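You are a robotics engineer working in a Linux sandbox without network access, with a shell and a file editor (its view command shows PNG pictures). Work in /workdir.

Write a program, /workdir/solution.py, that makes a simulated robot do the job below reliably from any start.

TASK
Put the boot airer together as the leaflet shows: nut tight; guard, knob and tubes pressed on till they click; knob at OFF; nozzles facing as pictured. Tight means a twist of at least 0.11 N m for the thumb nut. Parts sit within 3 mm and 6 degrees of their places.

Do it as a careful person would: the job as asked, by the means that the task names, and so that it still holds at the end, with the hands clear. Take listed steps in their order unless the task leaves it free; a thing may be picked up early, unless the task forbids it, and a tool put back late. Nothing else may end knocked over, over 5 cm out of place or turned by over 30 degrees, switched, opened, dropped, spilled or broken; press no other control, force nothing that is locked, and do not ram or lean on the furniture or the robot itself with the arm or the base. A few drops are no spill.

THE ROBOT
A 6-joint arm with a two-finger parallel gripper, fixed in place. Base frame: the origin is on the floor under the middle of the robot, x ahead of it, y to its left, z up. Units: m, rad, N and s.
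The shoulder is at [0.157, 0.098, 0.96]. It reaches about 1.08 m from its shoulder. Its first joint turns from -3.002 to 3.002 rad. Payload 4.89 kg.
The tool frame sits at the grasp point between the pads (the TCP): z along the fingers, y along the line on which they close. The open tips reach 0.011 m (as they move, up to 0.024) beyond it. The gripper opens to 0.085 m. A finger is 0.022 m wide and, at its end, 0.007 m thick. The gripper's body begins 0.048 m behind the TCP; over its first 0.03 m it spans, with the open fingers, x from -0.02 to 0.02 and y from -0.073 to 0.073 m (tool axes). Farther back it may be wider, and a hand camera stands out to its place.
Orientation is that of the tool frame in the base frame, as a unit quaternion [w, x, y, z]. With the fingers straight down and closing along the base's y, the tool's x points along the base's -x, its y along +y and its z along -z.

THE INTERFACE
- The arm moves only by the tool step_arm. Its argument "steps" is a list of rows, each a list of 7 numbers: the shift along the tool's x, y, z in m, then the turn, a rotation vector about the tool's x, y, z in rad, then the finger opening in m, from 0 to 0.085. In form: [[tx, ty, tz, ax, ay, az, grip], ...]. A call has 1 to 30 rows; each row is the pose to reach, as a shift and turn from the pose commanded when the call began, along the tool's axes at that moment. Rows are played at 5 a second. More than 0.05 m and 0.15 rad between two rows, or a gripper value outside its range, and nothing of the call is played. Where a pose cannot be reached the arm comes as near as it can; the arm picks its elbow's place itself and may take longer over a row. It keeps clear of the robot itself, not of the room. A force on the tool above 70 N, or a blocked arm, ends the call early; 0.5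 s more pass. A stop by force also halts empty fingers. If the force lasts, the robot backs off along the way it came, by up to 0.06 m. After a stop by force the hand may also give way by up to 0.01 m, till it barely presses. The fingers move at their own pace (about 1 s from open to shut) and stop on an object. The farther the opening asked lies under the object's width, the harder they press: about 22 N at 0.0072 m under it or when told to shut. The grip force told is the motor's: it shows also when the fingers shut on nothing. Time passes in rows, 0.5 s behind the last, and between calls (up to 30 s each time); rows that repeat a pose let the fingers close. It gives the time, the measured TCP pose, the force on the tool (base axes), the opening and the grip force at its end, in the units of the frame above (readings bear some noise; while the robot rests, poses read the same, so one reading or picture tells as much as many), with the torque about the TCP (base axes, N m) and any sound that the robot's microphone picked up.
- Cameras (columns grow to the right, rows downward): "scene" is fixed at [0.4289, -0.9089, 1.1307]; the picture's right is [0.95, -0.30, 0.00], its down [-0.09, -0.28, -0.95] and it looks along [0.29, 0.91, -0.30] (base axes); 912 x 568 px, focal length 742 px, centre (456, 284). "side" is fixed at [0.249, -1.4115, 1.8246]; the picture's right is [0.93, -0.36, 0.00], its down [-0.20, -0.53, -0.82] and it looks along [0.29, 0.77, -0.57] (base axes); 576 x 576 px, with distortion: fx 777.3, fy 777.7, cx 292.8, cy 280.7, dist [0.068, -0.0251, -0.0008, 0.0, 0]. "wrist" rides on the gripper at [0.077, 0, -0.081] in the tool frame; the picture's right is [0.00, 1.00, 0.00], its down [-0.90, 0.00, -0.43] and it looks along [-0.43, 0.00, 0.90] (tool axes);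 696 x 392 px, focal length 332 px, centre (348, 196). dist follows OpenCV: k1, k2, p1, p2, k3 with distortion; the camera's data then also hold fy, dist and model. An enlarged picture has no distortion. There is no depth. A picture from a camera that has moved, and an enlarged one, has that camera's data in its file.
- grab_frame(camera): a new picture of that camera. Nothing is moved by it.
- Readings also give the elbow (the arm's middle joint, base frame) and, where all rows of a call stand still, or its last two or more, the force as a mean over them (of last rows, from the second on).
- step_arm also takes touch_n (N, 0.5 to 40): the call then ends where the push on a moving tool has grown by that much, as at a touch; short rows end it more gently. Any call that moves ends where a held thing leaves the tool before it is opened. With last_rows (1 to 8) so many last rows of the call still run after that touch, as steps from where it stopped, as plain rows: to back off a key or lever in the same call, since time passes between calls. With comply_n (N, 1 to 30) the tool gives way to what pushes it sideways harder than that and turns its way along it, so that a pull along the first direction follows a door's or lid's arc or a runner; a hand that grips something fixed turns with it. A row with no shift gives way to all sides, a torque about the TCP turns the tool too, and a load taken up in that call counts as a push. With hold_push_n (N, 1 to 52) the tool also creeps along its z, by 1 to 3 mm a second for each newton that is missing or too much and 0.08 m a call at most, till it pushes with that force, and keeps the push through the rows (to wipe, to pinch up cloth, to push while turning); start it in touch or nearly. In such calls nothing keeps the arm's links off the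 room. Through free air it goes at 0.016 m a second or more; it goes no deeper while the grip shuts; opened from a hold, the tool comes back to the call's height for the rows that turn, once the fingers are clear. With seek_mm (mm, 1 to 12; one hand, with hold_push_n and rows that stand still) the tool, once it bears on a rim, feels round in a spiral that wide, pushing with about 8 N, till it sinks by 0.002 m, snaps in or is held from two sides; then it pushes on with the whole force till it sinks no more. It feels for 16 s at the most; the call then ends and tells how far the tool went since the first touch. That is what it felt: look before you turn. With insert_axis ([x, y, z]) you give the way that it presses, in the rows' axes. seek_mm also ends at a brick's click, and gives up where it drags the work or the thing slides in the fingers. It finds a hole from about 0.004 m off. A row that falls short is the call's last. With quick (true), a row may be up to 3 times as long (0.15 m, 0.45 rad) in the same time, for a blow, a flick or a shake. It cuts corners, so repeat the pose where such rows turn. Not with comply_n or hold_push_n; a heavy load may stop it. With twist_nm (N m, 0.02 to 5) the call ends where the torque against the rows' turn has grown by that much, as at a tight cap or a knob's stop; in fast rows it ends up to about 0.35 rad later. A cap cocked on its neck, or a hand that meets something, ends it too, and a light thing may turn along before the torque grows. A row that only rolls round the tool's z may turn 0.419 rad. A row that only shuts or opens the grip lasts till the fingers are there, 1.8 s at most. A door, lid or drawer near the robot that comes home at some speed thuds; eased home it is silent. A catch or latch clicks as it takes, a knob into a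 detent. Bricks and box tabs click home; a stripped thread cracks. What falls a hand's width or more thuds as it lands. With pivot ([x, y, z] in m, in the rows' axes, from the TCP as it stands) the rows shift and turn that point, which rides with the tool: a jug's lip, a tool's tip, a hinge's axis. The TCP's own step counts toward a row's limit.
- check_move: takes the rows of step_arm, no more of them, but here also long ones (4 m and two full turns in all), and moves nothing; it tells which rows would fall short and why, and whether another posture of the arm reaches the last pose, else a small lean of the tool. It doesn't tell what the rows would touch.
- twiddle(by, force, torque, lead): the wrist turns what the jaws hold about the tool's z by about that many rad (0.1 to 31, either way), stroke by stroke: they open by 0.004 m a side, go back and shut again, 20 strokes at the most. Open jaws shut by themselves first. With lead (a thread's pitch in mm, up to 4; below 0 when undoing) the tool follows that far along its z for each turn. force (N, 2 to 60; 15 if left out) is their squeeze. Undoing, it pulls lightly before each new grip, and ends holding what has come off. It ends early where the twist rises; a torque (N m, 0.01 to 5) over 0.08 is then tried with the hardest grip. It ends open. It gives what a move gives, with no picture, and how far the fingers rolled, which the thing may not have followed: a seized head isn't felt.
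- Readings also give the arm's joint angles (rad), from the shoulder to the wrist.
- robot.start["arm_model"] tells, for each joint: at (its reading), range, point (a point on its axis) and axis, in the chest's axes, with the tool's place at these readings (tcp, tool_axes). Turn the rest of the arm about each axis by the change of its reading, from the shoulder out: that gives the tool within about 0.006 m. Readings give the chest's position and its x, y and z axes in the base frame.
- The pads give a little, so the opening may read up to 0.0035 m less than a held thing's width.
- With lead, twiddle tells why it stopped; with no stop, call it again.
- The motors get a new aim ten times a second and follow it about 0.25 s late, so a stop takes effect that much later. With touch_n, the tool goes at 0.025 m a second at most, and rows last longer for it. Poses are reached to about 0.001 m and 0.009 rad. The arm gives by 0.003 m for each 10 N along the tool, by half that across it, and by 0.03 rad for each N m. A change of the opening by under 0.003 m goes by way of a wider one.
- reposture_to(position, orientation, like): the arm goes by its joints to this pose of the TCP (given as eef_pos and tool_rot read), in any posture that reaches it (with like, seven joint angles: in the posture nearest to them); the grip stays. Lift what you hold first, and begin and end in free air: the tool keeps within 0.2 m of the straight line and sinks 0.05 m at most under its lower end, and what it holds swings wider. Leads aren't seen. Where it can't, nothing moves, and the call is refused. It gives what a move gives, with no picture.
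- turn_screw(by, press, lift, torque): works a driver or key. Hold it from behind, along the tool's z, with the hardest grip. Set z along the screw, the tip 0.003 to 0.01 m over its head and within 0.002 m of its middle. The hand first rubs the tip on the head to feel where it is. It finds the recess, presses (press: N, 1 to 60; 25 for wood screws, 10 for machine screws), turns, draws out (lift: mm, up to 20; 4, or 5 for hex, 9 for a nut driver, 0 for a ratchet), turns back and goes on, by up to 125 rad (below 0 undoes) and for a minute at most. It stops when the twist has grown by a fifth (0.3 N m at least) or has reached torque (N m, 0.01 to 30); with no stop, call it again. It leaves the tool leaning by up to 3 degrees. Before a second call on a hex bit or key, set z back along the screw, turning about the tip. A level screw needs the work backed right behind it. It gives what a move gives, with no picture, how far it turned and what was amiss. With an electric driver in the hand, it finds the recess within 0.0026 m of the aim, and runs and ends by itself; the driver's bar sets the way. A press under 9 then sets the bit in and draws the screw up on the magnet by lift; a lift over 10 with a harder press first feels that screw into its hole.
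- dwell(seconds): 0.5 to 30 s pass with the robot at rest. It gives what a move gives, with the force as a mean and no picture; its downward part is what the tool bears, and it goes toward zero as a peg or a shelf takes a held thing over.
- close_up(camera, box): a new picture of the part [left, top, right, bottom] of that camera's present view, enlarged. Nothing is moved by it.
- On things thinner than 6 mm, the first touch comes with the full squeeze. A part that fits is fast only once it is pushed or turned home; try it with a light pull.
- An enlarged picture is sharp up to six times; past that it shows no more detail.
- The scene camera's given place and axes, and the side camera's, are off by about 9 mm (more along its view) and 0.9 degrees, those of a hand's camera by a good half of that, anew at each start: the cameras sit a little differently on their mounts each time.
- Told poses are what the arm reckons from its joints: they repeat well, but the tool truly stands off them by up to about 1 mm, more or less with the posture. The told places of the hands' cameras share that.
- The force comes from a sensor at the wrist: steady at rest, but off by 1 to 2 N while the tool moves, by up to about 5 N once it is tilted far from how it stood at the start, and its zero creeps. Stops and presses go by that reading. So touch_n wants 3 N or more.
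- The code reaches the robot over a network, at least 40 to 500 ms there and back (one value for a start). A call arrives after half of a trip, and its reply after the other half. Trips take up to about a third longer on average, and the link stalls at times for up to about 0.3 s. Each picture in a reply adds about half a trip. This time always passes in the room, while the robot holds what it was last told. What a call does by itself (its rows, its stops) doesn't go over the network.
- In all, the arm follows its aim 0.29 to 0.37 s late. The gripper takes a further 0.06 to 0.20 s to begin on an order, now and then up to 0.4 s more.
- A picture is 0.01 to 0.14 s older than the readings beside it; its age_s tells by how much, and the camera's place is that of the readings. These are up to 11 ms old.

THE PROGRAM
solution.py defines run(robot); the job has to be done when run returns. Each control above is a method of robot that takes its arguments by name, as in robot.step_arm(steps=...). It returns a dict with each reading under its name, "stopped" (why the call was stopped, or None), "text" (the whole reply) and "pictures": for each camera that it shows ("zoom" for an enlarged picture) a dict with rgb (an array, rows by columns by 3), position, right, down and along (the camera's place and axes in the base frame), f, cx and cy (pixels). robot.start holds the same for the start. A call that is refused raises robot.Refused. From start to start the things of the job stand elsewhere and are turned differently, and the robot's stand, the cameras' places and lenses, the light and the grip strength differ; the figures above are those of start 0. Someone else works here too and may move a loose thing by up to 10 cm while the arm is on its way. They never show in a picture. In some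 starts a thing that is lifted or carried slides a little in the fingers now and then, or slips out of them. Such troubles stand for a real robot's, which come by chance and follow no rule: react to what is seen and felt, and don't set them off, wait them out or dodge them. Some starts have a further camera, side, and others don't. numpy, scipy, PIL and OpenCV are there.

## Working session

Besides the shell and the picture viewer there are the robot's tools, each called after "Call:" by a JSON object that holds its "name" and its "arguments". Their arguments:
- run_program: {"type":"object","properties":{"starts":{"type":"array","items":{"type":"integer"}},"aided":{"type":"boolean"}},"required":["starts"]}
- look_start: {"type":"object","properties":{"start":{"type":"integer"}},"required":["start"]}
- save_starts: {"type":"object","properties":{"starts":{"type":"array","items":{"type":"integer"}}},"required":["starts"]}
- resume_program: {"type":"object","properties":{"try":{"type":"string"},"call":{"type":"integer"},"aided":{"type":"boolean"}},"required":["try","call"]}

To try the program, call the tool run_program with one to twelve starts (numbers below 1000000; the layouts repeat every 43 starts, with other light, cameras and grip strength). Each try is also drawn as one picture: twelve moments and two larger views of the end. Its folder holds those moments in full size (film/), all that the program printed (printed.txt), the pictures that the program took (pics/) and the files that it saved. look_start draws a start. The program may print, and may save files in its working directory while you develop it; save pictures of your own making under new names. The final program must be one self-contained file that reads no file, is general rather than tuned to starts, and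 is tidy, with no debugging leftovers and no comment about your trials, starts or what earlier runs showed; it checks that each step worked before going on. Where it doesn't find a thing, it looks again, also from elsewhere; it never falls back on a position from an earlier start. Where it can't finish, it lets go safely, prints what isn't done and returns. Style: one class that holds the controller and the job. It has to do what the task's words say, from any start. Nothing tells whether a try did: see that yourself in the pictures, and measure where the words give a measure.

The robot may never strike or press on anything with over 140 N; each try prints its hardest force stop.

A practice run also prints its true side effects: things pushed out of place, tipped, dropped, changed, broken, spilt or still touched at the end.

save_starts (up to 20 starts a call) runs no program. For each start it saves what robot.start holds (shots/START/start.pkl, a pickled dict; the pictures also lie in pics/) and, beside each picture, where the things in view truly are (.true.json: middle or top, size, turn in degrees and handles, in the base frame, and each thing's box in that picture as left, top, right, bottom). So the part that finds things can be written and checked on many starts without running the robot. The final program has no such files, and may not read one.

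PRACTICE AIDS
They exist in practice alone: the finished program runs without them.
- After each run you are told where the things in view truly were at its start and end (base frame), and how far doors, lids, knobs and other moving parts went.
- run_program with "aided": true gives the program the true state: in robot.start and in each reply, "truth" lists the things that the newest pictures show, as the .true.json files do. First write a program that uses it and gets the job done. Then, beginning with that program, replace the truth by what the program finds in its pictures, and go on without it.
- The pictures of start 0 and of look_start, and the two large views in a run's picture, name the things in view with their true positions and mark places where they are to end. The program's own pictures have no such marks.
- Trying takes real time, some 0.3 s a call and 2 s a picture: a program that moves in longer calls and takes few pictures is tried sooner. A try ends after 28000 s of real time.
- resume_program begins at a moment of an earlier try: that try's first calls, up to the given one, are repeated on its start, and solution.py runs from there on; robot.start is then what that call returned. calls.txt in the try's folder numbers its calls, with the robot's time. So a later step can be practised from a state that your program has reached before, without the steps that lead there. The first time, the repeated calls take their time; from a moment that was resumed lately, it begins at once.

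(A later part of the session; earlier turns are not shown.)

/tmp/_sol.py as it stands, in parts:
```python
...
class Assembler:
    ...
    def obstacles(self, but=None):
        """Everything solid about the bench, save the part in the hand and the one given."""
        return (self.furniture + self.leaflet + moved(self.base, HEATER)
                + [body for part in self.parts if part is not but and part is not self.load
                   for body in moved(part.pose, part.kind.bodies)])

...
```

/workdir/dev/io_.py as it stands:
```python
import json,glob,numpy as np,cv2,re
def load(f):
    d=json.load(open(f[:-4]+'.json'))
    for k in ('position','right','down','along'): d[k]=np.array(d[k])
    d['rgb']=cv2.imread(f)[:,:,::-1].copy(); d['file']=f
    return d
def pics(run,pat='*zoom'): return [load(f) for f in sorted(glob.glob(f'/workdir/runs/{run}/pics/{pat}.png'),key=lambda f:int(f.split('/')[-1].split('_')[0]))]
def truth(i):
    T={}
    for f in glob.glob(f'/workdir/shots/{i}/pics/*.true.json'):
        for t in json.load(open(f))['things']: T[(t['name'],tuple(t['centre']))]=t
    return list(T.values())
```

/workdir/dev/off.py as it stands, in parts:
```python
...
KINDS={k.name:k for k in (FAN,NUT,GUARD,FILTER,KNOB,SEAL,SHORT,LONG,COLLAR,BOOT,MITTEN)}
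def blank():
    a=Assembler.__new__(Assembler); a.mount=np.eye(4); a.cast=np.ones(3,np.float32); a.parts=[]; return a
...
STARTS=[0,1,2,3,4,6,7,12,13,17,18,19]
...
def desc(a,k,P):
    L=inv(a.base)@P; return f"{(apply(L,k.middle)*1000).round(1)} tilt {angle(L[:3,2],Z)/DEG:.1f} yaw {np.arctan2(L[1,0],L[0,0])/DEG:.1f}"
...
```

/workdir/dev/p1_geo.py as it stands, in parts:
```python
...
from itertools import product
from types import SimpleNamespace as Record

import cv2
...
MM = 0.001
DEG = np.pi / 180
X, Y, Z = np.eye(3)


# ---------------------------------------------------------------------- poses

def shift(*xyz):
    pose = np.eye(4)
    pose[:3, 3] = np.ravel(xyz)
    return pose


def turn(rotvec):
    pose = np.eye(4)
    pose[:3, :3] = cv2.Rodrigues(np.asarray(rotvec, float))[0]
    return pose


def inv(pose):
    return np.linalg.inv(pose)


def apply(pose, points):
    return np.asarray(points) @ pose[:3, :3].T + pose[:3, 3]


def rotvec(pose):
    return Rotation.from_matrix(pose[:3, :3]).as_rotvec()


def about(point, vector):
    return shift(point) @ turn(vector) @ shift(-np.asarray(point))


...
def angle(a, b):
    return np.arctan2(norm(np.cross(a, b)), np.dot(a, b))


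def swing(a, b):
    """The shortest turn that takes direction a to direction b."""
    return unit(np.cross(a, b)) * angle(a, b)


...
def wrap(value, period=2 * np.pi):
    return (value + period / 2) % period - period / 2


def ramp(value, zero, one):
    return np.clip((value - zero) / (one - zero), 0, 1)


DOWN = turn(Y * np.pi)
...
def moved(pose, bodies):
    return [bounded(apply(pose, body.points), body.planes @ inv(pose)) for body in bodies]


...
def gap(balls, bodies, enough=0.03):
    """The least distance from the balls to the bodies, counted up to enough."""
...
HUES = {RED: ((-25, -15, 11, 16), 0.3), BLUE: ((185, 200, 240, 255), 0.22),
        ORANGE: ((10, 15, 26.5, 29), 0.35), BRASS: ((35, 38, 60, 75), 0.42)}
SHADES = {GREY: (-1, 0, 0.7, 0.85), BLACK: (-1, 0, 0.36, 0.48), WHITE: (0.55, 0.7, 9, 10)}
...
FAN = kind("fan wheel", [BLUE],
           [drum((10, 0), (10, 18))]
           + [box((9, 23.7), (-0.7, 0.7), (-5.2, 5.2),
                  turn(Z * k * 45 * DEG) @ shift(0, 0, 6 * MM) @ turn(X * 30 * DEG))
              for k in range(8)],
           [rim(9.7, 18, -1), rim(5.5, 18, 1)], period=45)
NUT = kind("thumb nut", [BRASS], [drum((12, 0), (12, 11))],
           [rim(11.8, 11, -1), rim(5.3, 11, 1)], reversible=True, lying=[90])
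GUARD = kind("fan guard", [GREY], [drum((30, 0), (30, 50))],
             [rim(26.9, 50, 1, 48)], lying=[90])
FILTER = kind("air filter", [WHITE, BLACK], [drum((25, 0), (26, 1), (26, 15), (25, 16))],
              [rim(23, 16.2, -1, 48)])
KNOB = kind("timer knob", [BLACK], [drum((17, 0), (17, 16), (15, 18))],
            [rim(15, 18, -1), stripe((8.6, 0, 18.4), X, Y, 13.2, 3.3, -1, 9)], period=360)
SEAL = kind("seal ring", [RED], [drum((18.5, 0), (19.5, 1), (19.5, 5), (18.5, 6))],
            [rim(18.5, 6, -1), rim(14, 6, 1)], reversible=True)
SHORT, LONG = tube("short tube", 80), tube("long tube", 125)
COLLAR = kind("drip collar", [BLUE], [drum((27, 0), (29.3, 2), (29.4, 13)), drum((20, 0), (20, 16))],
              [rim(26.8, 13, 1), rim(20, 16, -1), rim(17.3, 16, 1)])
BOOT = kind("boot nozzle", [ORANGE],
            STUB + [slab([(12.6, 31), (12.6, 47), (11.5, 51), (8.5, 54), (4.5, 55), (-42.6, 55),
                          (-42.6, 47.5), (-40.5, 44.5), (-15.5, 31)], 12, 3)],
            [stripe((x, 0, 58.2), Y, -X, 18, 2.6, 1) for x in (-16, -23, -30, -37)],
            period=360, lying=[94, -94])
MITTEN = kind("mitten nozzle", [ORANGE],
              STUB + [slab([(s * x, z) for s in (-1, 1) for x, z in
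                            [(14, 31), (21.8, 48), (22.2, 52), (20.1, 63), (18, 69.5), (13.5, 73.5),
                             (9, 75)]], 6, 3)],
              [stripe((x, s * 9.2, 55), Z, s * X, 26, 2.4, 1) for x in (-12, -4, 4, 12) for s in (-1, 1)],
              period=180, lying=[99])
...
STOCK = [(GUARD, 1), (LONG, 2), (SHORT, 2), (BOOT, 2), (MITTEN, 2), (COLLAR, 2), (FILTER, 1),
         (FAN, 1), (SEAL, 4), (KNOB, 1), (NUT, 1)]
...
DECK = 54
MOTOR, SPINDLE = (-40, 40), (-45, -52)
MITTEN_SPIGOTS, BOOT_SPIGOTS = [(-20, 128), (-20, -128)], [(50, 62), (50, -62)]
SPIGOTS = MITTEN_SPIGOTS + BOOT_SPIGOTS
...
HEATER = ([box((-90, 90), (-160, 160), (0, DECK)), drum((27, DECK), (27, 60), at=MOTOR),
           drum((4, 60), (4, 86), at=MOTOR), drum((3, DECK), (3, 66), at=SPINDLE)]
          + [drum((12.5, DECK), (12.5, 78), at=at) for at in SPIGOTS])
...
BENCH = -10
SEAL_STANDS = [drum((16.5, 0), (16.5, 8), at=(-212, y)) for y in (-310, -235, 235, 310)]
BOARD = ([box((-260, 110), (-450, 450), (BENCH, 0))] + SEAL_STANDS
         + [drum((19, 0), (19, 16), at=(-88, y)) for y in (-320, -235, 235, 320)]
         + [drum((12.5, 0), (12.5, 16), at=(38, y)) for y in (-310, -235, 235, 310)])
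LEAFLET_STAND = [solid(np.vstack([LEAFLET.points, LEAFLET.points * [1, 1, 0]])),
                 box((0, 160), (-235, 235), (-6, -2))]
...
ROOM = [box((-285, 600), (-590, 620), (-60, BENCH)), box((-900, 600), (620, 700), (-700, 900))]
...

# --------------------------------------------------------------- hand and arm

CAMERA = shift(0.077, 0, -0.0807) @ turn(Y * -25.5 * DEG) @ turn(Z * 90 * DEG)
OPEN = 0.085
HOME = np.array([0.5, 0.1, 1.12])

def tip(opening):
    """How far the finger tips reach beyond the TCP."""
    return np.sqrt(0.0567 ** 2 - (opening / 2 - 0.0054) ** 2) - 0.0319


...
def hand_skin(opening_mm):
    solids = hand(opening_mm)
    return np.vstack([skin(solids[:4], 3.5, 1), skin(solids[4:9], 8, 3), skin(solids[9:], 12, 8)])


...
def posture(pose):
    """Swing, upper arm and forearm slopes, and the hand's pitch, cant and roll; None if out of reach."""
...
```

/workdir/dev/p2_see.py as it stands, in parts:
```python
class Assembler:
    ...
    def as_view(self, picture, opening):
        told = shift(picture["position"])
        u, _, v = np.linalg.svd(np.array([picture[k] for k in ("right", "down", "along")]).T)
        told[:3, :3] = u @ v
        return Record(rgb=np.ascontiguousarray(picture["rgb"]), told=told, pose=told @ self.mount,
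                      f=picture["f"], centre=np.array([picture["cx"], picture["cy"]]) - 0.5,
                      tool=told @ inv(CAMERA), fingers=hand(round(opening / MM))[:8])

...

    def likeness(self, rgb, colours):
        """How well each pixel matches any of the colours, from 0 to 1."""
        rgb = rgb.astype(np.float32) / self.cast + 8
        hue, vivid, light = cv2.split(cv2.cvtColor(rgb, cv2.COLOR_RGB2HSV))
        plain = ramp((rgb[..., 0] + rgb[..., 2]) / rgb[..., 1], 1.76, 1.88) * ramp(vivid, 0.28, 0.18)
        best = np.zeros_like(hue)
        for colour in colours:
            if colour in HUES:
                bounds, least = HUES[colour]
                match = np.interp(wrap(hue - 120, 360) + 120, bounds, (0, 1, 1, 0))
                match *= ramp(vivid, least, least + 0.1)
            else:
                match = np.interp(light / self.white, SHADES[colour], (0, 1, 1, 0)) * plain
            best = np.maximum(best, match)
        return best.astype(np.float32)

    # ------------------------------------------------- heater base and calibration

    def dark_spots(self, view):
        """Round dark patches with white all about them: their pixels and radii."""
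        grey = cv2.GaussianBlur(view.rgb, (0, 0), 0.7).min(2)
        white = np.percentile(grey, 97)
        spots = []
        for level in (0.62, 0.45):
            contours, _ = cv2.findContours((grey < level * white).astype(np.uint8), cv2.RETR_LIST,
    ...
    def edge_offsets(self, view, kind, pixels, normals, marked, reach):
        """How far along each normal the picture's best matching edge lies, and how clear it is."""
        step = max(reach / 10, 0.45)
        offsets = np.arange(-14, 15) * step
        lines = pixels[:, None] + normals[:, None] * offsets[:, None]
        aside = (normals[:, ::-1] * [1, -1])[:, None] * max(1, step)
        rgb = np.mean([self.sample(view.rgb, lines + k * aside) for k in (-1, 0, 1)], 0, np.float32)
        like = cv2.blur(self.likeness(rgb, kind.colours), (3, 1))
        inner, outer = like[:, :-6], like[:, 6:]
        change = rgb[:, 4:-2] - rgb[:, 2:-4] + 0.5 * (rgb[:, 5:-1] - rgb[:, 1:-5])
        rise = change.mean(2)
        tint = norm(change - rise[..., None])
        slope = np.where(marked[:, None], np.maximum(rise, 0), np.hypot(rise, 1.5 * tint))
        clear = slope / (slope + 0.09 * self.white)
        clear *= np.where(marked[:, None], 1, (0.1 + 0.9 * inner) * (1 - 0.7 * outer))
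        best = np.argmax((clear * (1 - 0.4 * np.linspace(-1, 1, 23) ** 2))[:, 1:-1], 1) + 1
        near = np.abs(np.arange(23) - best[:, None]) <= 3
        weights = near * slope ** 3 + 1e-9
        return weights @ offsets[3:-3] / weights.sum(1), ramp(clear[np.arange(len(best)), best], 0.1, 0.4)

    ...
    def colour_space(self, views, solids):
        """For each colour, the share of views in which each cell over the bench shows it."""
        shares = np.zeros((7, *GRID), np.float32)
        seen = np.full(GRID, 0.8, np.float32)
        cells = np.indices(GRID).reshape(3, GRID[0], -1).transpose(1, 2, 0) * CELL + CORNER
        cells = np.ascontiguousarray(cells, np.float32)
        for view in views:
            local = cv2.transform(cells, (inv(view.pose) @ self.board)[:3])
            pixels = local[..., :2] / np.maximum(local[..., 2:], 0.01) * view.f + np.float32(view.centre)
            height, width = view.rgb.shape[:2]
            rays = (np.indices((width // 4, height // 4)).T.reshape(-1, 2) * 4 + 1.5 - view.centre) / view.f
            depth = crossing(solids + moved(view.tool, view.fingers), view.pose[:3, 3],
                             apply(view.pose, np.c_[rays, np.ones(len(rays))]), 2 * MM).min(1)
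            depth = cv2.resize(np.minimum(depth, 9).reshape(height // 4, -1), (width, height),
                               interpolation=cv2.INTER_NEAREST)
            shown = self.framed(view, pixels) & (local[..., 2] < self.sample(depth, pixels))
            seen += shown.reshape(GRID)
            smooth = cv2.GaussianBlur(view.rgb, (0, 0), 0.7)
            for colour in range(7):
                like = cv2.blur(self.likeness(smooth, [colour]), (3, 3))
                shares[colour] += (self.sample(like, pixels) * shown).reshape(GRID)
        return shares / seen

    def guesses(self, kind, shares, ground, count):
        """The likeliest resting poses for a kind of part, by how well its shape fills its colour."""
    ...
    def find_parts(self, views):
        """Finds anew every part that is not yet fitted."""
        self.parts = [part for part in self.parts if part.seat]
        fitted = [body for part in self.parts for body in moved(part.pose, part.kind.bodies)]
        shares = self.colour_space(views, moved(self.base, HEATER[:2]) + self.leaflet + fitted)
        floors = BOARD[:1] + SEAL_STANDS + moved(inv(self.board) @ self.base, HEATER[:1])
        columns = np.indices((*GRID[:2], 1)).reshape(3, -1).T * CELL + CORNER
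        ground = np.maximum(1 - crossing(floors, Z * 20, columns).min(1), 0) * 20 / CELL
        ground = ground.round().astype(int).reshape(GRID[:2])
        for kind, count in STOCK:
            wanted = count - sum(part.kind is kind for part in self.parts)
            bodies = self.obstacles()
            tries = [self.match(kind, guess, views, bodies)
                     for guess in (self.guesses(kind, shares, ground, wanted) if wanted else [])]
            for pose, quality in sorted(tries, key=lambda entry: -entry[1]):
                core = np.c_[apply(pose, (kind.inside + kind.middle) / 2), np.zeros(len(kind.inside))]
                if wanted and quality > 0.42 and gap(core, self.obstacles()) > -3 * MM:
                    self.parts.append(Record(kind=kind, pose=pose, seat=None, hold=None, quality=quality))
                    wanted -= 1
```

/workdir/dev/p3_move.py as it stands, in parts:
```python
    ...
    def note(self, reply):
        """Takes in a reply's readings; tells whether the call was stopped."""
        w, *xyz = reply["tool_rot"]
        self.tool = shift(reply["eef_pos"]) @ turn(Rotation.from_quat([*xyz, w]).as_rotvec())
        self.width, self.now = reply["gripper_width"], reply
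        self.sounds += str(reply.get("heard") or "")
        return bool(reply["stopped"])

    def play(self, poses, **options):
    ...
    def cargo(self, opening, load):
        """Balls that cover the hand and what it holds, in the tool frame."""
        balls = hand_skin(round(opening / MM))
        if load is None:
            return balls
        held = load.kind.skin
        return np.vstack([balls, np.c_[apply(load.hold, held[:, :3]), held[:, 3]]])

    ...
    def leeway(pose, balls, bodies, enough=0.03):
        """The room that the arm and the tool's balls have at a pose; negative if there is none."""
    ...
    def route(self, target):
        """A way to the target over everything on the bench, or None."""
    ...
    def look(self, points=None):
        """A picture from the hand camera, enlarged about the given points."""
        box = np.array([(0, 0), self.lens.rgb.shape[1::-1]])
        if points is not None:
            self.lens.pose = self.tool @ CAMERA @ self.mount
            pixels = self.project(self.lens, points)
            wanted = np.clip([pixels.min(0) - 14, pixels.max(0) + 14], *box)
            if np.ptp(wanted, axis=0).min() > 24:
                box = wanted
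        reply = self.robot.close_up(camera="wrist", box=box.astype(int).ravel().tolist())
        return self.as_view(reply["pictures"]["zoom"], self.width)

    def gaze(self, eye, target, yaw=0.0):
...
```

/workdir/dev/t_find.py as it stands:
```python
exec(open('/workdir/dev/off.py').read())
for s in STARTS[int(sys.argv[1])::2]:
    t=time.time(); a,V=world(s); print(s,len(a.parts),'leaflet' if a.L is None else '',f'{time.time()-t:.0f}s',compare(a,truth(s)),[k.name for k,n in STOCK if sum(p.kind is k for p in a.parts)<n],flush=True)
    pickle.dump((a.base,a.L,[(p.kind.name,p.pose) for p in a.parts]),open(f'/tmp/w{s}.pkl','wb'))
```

```bash
cd /workdir && python3 - <<'E'
s=open('/workdir/dev/p2_see.py').read()
i=s.index("        for kind, count in STOCK:")
s=s[:i]+'''        for kind, count in STOCK:
            wanted = count - sum(part.kind is kind for part in self.parts)
            doubtful = []
            for guess in self.guesses(kind, shares, ground, wanted) if wanted else []:
                if wanted and self.vacant(kind, guess):
                    pose, quality = self.match(kind, guess, views, self.obstacles())
                    if quality > 0.8:
                        wanted -= self.admit(kind, pose, quality)
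                    elif quality > 0.42:
                        doubtful.append((pose, quality))
            for pose, quality in sorted(doubtful, key=lambda entry: -entry[1]):
                if wanted:
                    wanted -= self.admit(kind, pose, quality)

    def vacant(self, kind, pose, but=None):
        core = np.c_[apply(pose, (kind.inside + kind.middle) / 2), np.zeros(len(kind.inside))]
        others = [body for part in self.parts if part is not but and not part.seat
                  for body in moved(part.pose, part.kind.bodies)]
        return gap(core, others + self.leaflet + moved(self.base, HEATER[:1])) > -3 * MM

    def admit(self, kind, pose, quality):
        if not self.vacant(kind, pose):
            return False
        self.parts.append(Record(kind=kind, pose=pose, seat=None, hold=None))
        self.parts[-1].quality = quality  #DEV
        return True
'''
s=s.replace("self.likeness(rgb, kind.colours), (3, 1))","self.likeness(rgb, kind.colours[-1]), (3, 1))").replace("self.likeness(smooth, [colour])","self.likeness(smooth, colour)")
i=s.index('    def likeness(self'); j=s.index('    # ------------------------------------------------- heater base')
s=s[:i]+'''    def likeness(self, rgb, colour):
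        """How well each pixel matches a colour, from 0 to 1."""
        rgb = rgb.astype(np.float32) / self.cast + 8
        hue, vivid, light = cv2.split(cv2.cvtColor(rgb, cv2.COLOR_RGB2HSV))
        if colour in HUES:
            bounds, least = HUES[colour]
            match = np.interp(wrap(hue - 120, 360) + 120, bounds, (0, 1, 1, 0))
            match *= ramp(vivid, least, least + 0.1)
        else:
            match = np.interp(light / self.white, SHADES[colour], (0, 1, 1, 0)) * ramp(vivid, 0.28, 0.18)
            match *= ramp((rgb[..., 0] + rgb[..., 2]) / rgb[..., 1], 1.76, 1.88)
        return match.astype(np.float32)

'''+s[j:]
open('/workdir/dev/p2_see.py','w').write(s)

s=open('/workdir/dev/p1_geo.py').read()
s=s.replace('''

# --------------------------------------------------------------- hand and arm
''','''

# ---------------------------------------------------------- the leaflet's steps

def pinch(width, height, depth, floor=2, spins=range(0, 360, 15), lean=30, aside=(0, 0), slacks=(14, 7),
          cost=0):
    """A way to hold a part (mm, degrees).

    The pads meet it at this height and the tips reach depth farther, but never under floor.
    spins: the hand's turns about the part's axis. lean: its greatest lean off that axis.
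    slacks: how much wider than the part the fingers come in.
    """
    return Record(width=width * MM, height=height, depth=depth, floor=floor, spins=spins, aside=aside,
                  leans=range(-lean, lean + 1, 10), slacks=slacks, cost=cost)


def step(kind, spots, seat, mouth, pinches, release=None, yaws=None, clicks=False):
    """Parts of a kind go on at the spots.

    Heights of a part's underside (mm): where it sits, where it first meets its mate, and where the
    hand lets it go. yaws: the ways that it may face (degrees), if that matters.
    """
    return Record(kind=kind, spots=spots, seat=seat * MM, mouth=mouth * MM, pinches=pinches,
                  release=(release or seat) * MM, yaws=yaws, clicks=clicks)


def tube_pinches(length):
    return [pinch(32, length - down, 8, lean=90, cost=(down - 16) / 10) for down in (16, 32, 48)]


STEPS = [
    step(FAN, [MOTOR], 60, 86, [pinch(47, 7, 4.5, spins=range(0, 360, 45)),
                                pinch(19.5, 16, 3.5, 12.5, lean=0, cost=6)]),
    step(NUT, [MOTOR], 78, 86, [pinch(23.5, 7, 5, lean=20)], release=84),
    step(GUARD, [MOTOR], DECK, 60, [pinch(59.5, 38, 10, lean=40)], clicks=True),
    step(KNOB, [SPINDLE], DECK, 66, [pinch(33.5, 10, 7, spins=np.arange(11.25, 360, 22.5), lean=40)],
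         yaws=[0], clicks=True),
    step(FILTER, [MOTOR], 97, 104, [pinch(52, 12, 3.3, 8.7, lean=20)]),
    step(SEAL, SPIGOTS, DECK, 78, [pinch(12, 4.5, 2.3, lean=10, aside=(0, 13.2), slacks=[7.5])], release=77),
    step(SHORT, MITTEN_SPIGOTS, 60, 78, tube_pinches(80), clicks=True),
    step(LONG, BOOT_SPIGOTS, 60, 78, tube_pinches(125), clicks=True),
    step(COLLAR, BOOT_SPIGOTS, 60, 185, [pinch(58, 8, 5.5)], release=124),
    step(MITTEN, MITTEN_SPIGOTS, 122, 140,
         [pinch(18, 60, 10, spins=[0, 180], lean=50),
          pinch(50.5, 51, 7, spins=[90, 270], lean=90, cost=4)], yaws=[90, 270]),
    step(BOOT, BOOT_SPIGOTS, 167, 185,
         [pinch(30, 47, 8, spins=[0], lean=50, aside=(-5, 0)),
          pinch(30, 47, 8, spins=[180], lean=50, aside=(5, 0)),
          pinch(61, 47, 7, spins=[90], lean=90, aside=(0, 15), cost=4),
          pinch(61, 47, 7, spins=[270], lean=90, aside=(0, -15), cost=4)], yaws=[0])]


# --------------------------------------------------------------- hand and arm
''')
open('/workdir/dev/p1_geo.py','w').write(s)

s=open('/workdir/dev/p3_move.py').read()
s=s.replace('''        self.tool = shift(reply["eef_pos"]) @ turn(Rotation.from_quat([*xyz, w]).as_rotvec())
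''','''        self.tool = (shift(reply["eef_pos"] + self.bias[:3]) @ turn(self.bias[3:])
                     @ turn(Rotation.from_quat([*xyz, w]).as_rotvec()))
''')
s=s.replace('''        return bool(reply["stopped"])
''','''        if reply["stopped"] or reply.get("heard"): self.log("   ", reply["stopped"], reply.get("heard"), reply["contact_force"])  #DEV
        return bool(reply["stopped"])
''')
s=s.replace('''        return self.as_view(reply["pictures"]["zoom"], self.width)
''','''        view = self.as_view(reply["pictures"]["zoom"], self.width)
        self.bias += 0.15 * np.r_[view.tool[:3, 3] - self.tool[:3, 3], rotvec(view.tool @ inv(self.tool))]
        self.shots += 1; view.number = self.shots  #DEV
        if self.shots == 1: self.log(list(reply))  #DEV
        return view
''')
s+='''
    # ------------------------------------------------------------------ planning

    @staticmethod
    def grasp_pose(style, spin, lean):
        """The tool's pose in the part's frame."""
        lowest = style.height - style.depth * np.cos(lean * DEG) - 11 * abs(np.sin(lean * DEG))
        height = style.height + max(0, style.floor - lowest)
        return (turn(Z * spin * DEG) @ shift(np.array([*style.aside, height]) * MM) @ turn(Y * lean * DEG)
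                @ DOWN @ shift(Z * (style.depth * MM - tip(style.width))))

    def seat_pose(self, spot, height, yaw):
        return self.base @ shift(*np.array(spot) * MM, height) @ turn(Z * yaw * DEG)

    @staticmethod
    def frames(part):
        """The part's own frame, spun level if it is round, and also end for end if that is the same."""
        kind, frames = part.kind, [part.pose]
        if kind.reversible:
            frames.append(part.pose @ about(kind.middle, X * np.pi))
        for frame in frames:
            toward = frame[2, :2] if abs(frame[2, 2]) < 0.997 else frame[0, :2]
            if frame[2, 2] > -0.4:
                yield frame if kind.period else frame @ turn(Z * np.arctan2(toward[1], toward[0]))

    def crowding(self, poses, balls, floors, others):
        """The cost of having little room at these poses; infinite if there is none."""
        room = 0.006
        for pose in poses:
            if self.leeway(pose, balls, floors, MM) < -0.3 * MM:
                return np.inf
            room = self.leeway(pose, balls, others, room)
            if room < 0:
                return np.inf
        return 4 * (1 - room / 0.006) ** 2

    def plan(self, part, step, spots):
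        """The best way to take a part and bring it to one of the spots, or None."""
        floors = (moved(self.board, BOARD[:1] + SEAL_STANDS + ROOM[:1]) + moved(self.base, HEATER[:2])
                  + [body for other in self.parts if other.seat and step.spots == [other.seat]
                     for body in moved(other.pose, other.kind.bodies)])
        known = {body.bounds.tobytes() for body in floors}
        others = [body for body in self.obstacles(part) if body.bounds.tobytes() not in known]
        own = [] if part.kind is SEAL else moved(part.pose, part.kind.bodies)

        @lru_cache(maxsize=None)
        def placing(number, spin, lean, slack, spot):
            style = step.pinches[number]
            grasp = self.grasp_pose(style, spin, lean)
            down, above = (self.seat_pose(spot, height, 0) @ grasp
                           for height in (step.release, max(step.mouth, 0.086) + 0.02))
            poses = [down, above, down @ shift(-Z * 0.04)]
            return (self.crowding(poses, hand_skin(round(style.width / MM + slack)), floors, others)
                    + 0.8 * angle(down[:3, 1], Y) + 2 * max(0, -down[2, 0]))

        options = []
        for frame, (number, style) in product(self.frames(part), enumerate(step.pinches)):
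            for spin, lean in product(style.spins, style.leans):
                grasp = self.grasp_pose(style, spin, lean)
                tool = frame @ grasp
                if tool[2, 2] < -0.55 and abs(tool[2, 1]) < 0.6 and posture(tool) is not None:
                    cost = (style.cost + abs(lean) / 12 + angle(tool[:3, 2], -Z) ** 2 * 4
                            + 4 * abs(tool[2, 1]) + 0.3 * angle(tool[:3, 1], Y)
                            + self.doubt * self.chance.random())
                    options += [(cost + 2 * n, frame, number, spin, lean, slack, grasp)
                                for n, slack in enumerate(style.slacks)]
        yaws = [(yaw, 0) for yaw in step.yaws or range(0, 360, 15)]
        if part.kind in (MITTEN, BOOT):
            yaws += [(yaw, 15) for yaw in range(0, 360, 30)]
        best = None
        for cost, frame, number, spin, lean, slack, grasp in sorted(options, key=lambda entry: entry[0]):
            if best and cost >= best.cost:
                break
            style, tool = step.pinches[number], frame @ grasp
            opening = style.width + slack * MM
            cost += self.crowding([tool @ shift(-Z * back) for back in (0, 0.02, HOVER)],
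                                  hand_skin(round(opening / MM)), floors + own, others)
            if cost < (best.cost if best else np.inf):
                cost += self.crowding([shift(Z * up) @ tool for up in (0.03, 0.06)],
                                      self.cargo(style.width, Record(kind=part.kind, hold=inv(grasp))),
                                      floors, others) / 2
            if cost < (best.cost if best else np.inf):
                extra, spot, yaw = min((placing(number, (spin + yaw) % 360, lean, slack, spot) + penalty,
                                        spot, yaw) for spot in spots for yaw, penalty in yaws)
                if cost + extra < (best.cost if best else np.inf):
                    best = Record(cost=cost + extra, part=part, frame=frame, grasp=grasp, opening=opening,
                                  width=style.width, spot=spot, yaw=yaw)
                    best.info = (number, spin, lean, slack)  #DEV
        return best
'''
open('/workdir/dev/p3_move.py','w').write(s)
s=open('/workdir/dev/p1_geo.py').read()
s=s.replace("OPEN = 0.085\n","OPEN, HOVER = 0.085, 0.045\n")
s=s.replace("from types import SimpleNamespace as Record\n","")
s=s.replace('''X, Y, Z = np.eye(3)
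''','''X, Y, Z = np.eye(3)


class Record:
    """A plain bundle of named values."""

    def __init__(self, **values):
        vars(self).update(values)
''')
open('/workdir/dev/p1_geo.py','w').write(s)
E
cat > dev/t_plan.py <<'E'
exec(open('/workdir/dev/off.py').read())
def loadw(s):
    a=blank(); a.base,L,P=pickle.load(open(f'/tmp/w{s}.pkl','rb')); a.board=a.base; a.load=None; a.furniture=moved(a.board,BOARD+ROOM); a.leaflet=moved(L,LEAFLET_STAND)
    a.parts=[Record(kind=KINDS[n],pose=p,seat=None,hold=None) for n,p in P]; a.doubt=0; a.chance=np.random.default_rng(0)
    for p in a.parts: p.pose=a.settled(p.kind,p.pose,9,4)
    return a
if __name__=='__main__':
  for s in STARTS[int(sys.argv[1])::2]:
    a=loadw(s); t=time.time(); out=[]; a.tool=shift(HOME)@DOWN
    for st in STEPS:
        spots=list(st.spots)
        while spots:
            L=[p for p in a.parts if p.kind is st.kind and not p.seat]
            pl=[x for x in (a.plan(p,st,spots) for p in L) if x]
            if not pl: out.append(f'NONE {st.kind.name} {desc(a,st.kind,L[0].pose)}'); p=L[0]; sp=spots[0]; yaw=(st.yaws or [0])[0]
            else:
                x=max(pl,key=lambda x:x.cost); p,sp,yaw=x.part,x.spot,x.yaw
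                if x.cost>2.5: out.append(f'{st.kind.name} {x.cost:.1f} {x.info} y{yaw}')
                a.width=a.opening=x.opening; g=x.frame@x.grasp
                if a.route(g@shift(-Z*HOVER)) is None: out.append('NOROUTE1 '+st.kind.name)
                a.load=p; p.hold=inv(x.grasp); a.tool=shift(Z*.03)@g; a.width=a.opening=x.width; h=a.seat_pose(sp,max(st.mouth,.086)+.015,yaw)@x.grasp
                if a.route(h) is None: out.append('NOROUTE2 '+st.kind.name)
                a.tool=h@shift(-Z*.02); a.load=None
            p.seat=sp; p.pose=a.seat_pose(sp,st.seat,yaw); spots.remove(sp)
    print(s,f'{time.time()-t:.0f}s',out,flush=True)
E
cat >> dev/p2_see.py <<'E'

    def settled(self, kind, pose, tilt=4, sink=2.5):
        """Stands a part squarely on what is under it, if it is within tilt (degrees) and sink (mm) of that."""
        if kind.reversible and pose[2, 2] < -0.7:
            pose = pose @ about(kind.middle, X * np.pi)
        upright = about(apply(pose, kind.middle), swing(pose[:3, 2], self.board[:3, 2])) @ pose
        height = (inv(self.board) @ upright)[2, 3] / MM
        level = min((BENCH, 0, 8, DECK), key=lambda level: abs(level - height))
        if angle(pose[:3, 2], Z) < tilt * DEG and abs(level - height) < sink:
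            return shift(Z * (level - height) * MM) @ upright
        return pose
E
export OMP_NUM_THREADS=1 OPENBLAS_NUM_THREADS=1; (python3 dev/t_find.py 0 & python3 dev/t_find.py 1; wait);  (python3 dev/t_plan.py 0 & python3 dev/t_plan.py 1; wait)
```

```text
1 19  12s ['short tube q0.88 t90', 'air filter q0.60 e1.4 dt1', 'timer knob q0.68 e1.2 dt-7'] []
0 19  16s ['long tube q0.86 t90', 'thumb nut q0.65 e2.2 dt-20'] []
3 19  12s [] []
2 19  12s ['air filter q0.70 e0.4 dt1'] []
6 19  16s ['air filter q0.57 e0.5 dt3', 'timer knob q0.69 e1.5 dt5', 'thumb nut q0.82 e1.4 dt7'] []
4 19  11s ['long tube q0.96 t91'] []
12 19  12s ['short tube q0.89 t89', 'thumb nut q0.82 e0.8 dt5'] []
7 19  16s ['short tube q0.79 t91'] []
17 19  16s ['long tube q0.81 t90'] []
13 19  14s ['drip collar q0.95 e2.3 dt-1', 'thumb nut q0.60 e1.7 dt-10'] []
19 19  14s [] []
18 19  14s ['long tube q0.91 t90', 'air filter q0.68 e0.9 dt1', 'thumb nut q0.80 e2.3 dt8'] []
1 16s ['timer knob 2.8 (0, np.float64(56.25), 20, 14) y0', 'seal ring 3.9 (0, 75, 0, 7.5) y285', 'seal ring 3.8 (0, 300, 0, 7.5) y60', 'seal ring 3.7 (0, 30, 0, 7.5) y330', 'seal ring 3.5 (0, 0, 0, 7.5) y0', 'short tube 6.5 (0, 0, 70, 14) y15', 'mitten nozzle 5.5 (1, 270, 10, 14) y90']
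0 17s ['seal ring 3.5 (0, 0, 0, 7.5) y0', 'seal ring 3.5 (0, 0, 0, 7.5) y0', 'seal ring 3.5 (0, 0, 0, 7.5) y0', 'seal ring 3.5 (0, 0, 0, 7.5) y0', 'long tube 8.2 (0, 0, 80, 14) y255', 'mitten nozzle 5.5 (1, 270, -10, 14) y90', 'boot nozzle 32.6 (3, 270, -90, 14) y120']
3 15s ['seal ring 3.8 (0, 45, 0, 7.5) y315', 'seal ring 3.5 (0, 0, 0, 7.5) y0', 'seal ring 3.5 (0, 0, 0, 7.5) y0', 'seal ring 3.5 (0, 0, 0, 7.5) y0', 'mitten nozzle 3.5 (0, 180, 20, 14) y90']
2 16s ['seal ring 3.7 (0, 45, 0, 7.5) y315', 'seal ring 3.5 (0, 0, 0, 7.5) y0', 'seal ring 3.5 (0, 0, 0, 7.5) y0', 'seal ring 3.5 (0, 0, 0, 7.5) y0', 'mitten nozzle 28.3 (1, 90, 90, 14) y210']
6 17s ['seal ring 3.5 (0, 0, 0, 7.5) y0', 'seal ring 3.5 (0, 0, 0, 7.5) y0', 'seal ring 3.5 (0, 0, 0, 7.5) y0', 'seal ring 3.5 (0, 0, 0, 7.5) y0', 'NONE mitten nozzle [ 177.9 -371.3    5.1] tilt 99.3 yaw 95.4']
4 22s ['seal ring 3.7 (0, 330, 0, 7.5) y30', 'seal ring 3.5 (0, 0, 0, 7.5) y0', 'seal ring 3.5 (0, 0, 0, 7.5) y0', 'seal ring 3.5 (0, 0, 0, 7.5) y0', 'long tube 7.4 (0, 0, 60, 14) y300']
12 18s ['seal ring 3.7 (0, 30, 0, 7.5) y330', 'seal ring 3.5 (0, 0, 0, 7.5) y0', 'seal ring 3.5 (0, 0, 0, 7.5) y0', 'seal ring 3.5 (0, 0, 0, 7.5) y0', 'short tube 7.2 (0, 0, 50, 14) y315']
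7 21s ['seal ring 3.6 (0, 345, 0, 7.5) y15', 'seal ring 3.5 (0, 0, 0, 7.5) y0', 'seal ring 3.5 (0, 0, 0, 7.5) y0', 'seal ring 3.5 (0, 0, 0, 7.5) y0', 'short tube 12.8 (2, 0, 70, 14) y240']
17 15s ['seal ring 3.8 (0, 60, 0, 7.5) y300', 'seal ring 3.5 (0, 0, 0, 7.5) y0', 'seal ring 3.5 (0, 0, 0, 7.5) y0', 'seal ring 3.5 (0, 0, 0, 7.5) y0', 'long tube 7.2 (0, 0, 70, 14) y300']
13 18s ['seal ring 3.5 (0, 0, 0, 7.5) y0', 'seal ring 3.5 (0, 0, 0, 7.5) y0', 'seal ring 3.5 (0, 0, 0, 7.5) y0', 'seal ring 3.5 (0, 0, 0, 7.5) y0']
19 19s ['seal ring 3.7 (0, 30, 0, 7.5) y330', 'seal ring 3.5 (0, 0, 0, 7.5) y0', 'seal ring 3.5 (0, 0, 0, 7.5) y0', 'seal ring 3.5 (0, 0, 0, 7.5) y0']
18 18s ['seal ring 3.5 (0, 0, 0, 7.5) y0', 'seal ring 3.5 (0, 0, 0, 7.5) y0', 'seal ring 3.5 (0, 0, 0, 7.5) y0', 'seal ring 3.5 (0, 0, 0, 7.5) y0', 'long tube 7.0 (0, 0, 60, 14) y300', 'NONE mitten nozzle [-171.1  542.8    6.9] tilt 98.3 yaw -139.8', 'boot nozzle 12.2 (3, 270, 60, 14) y0']
```

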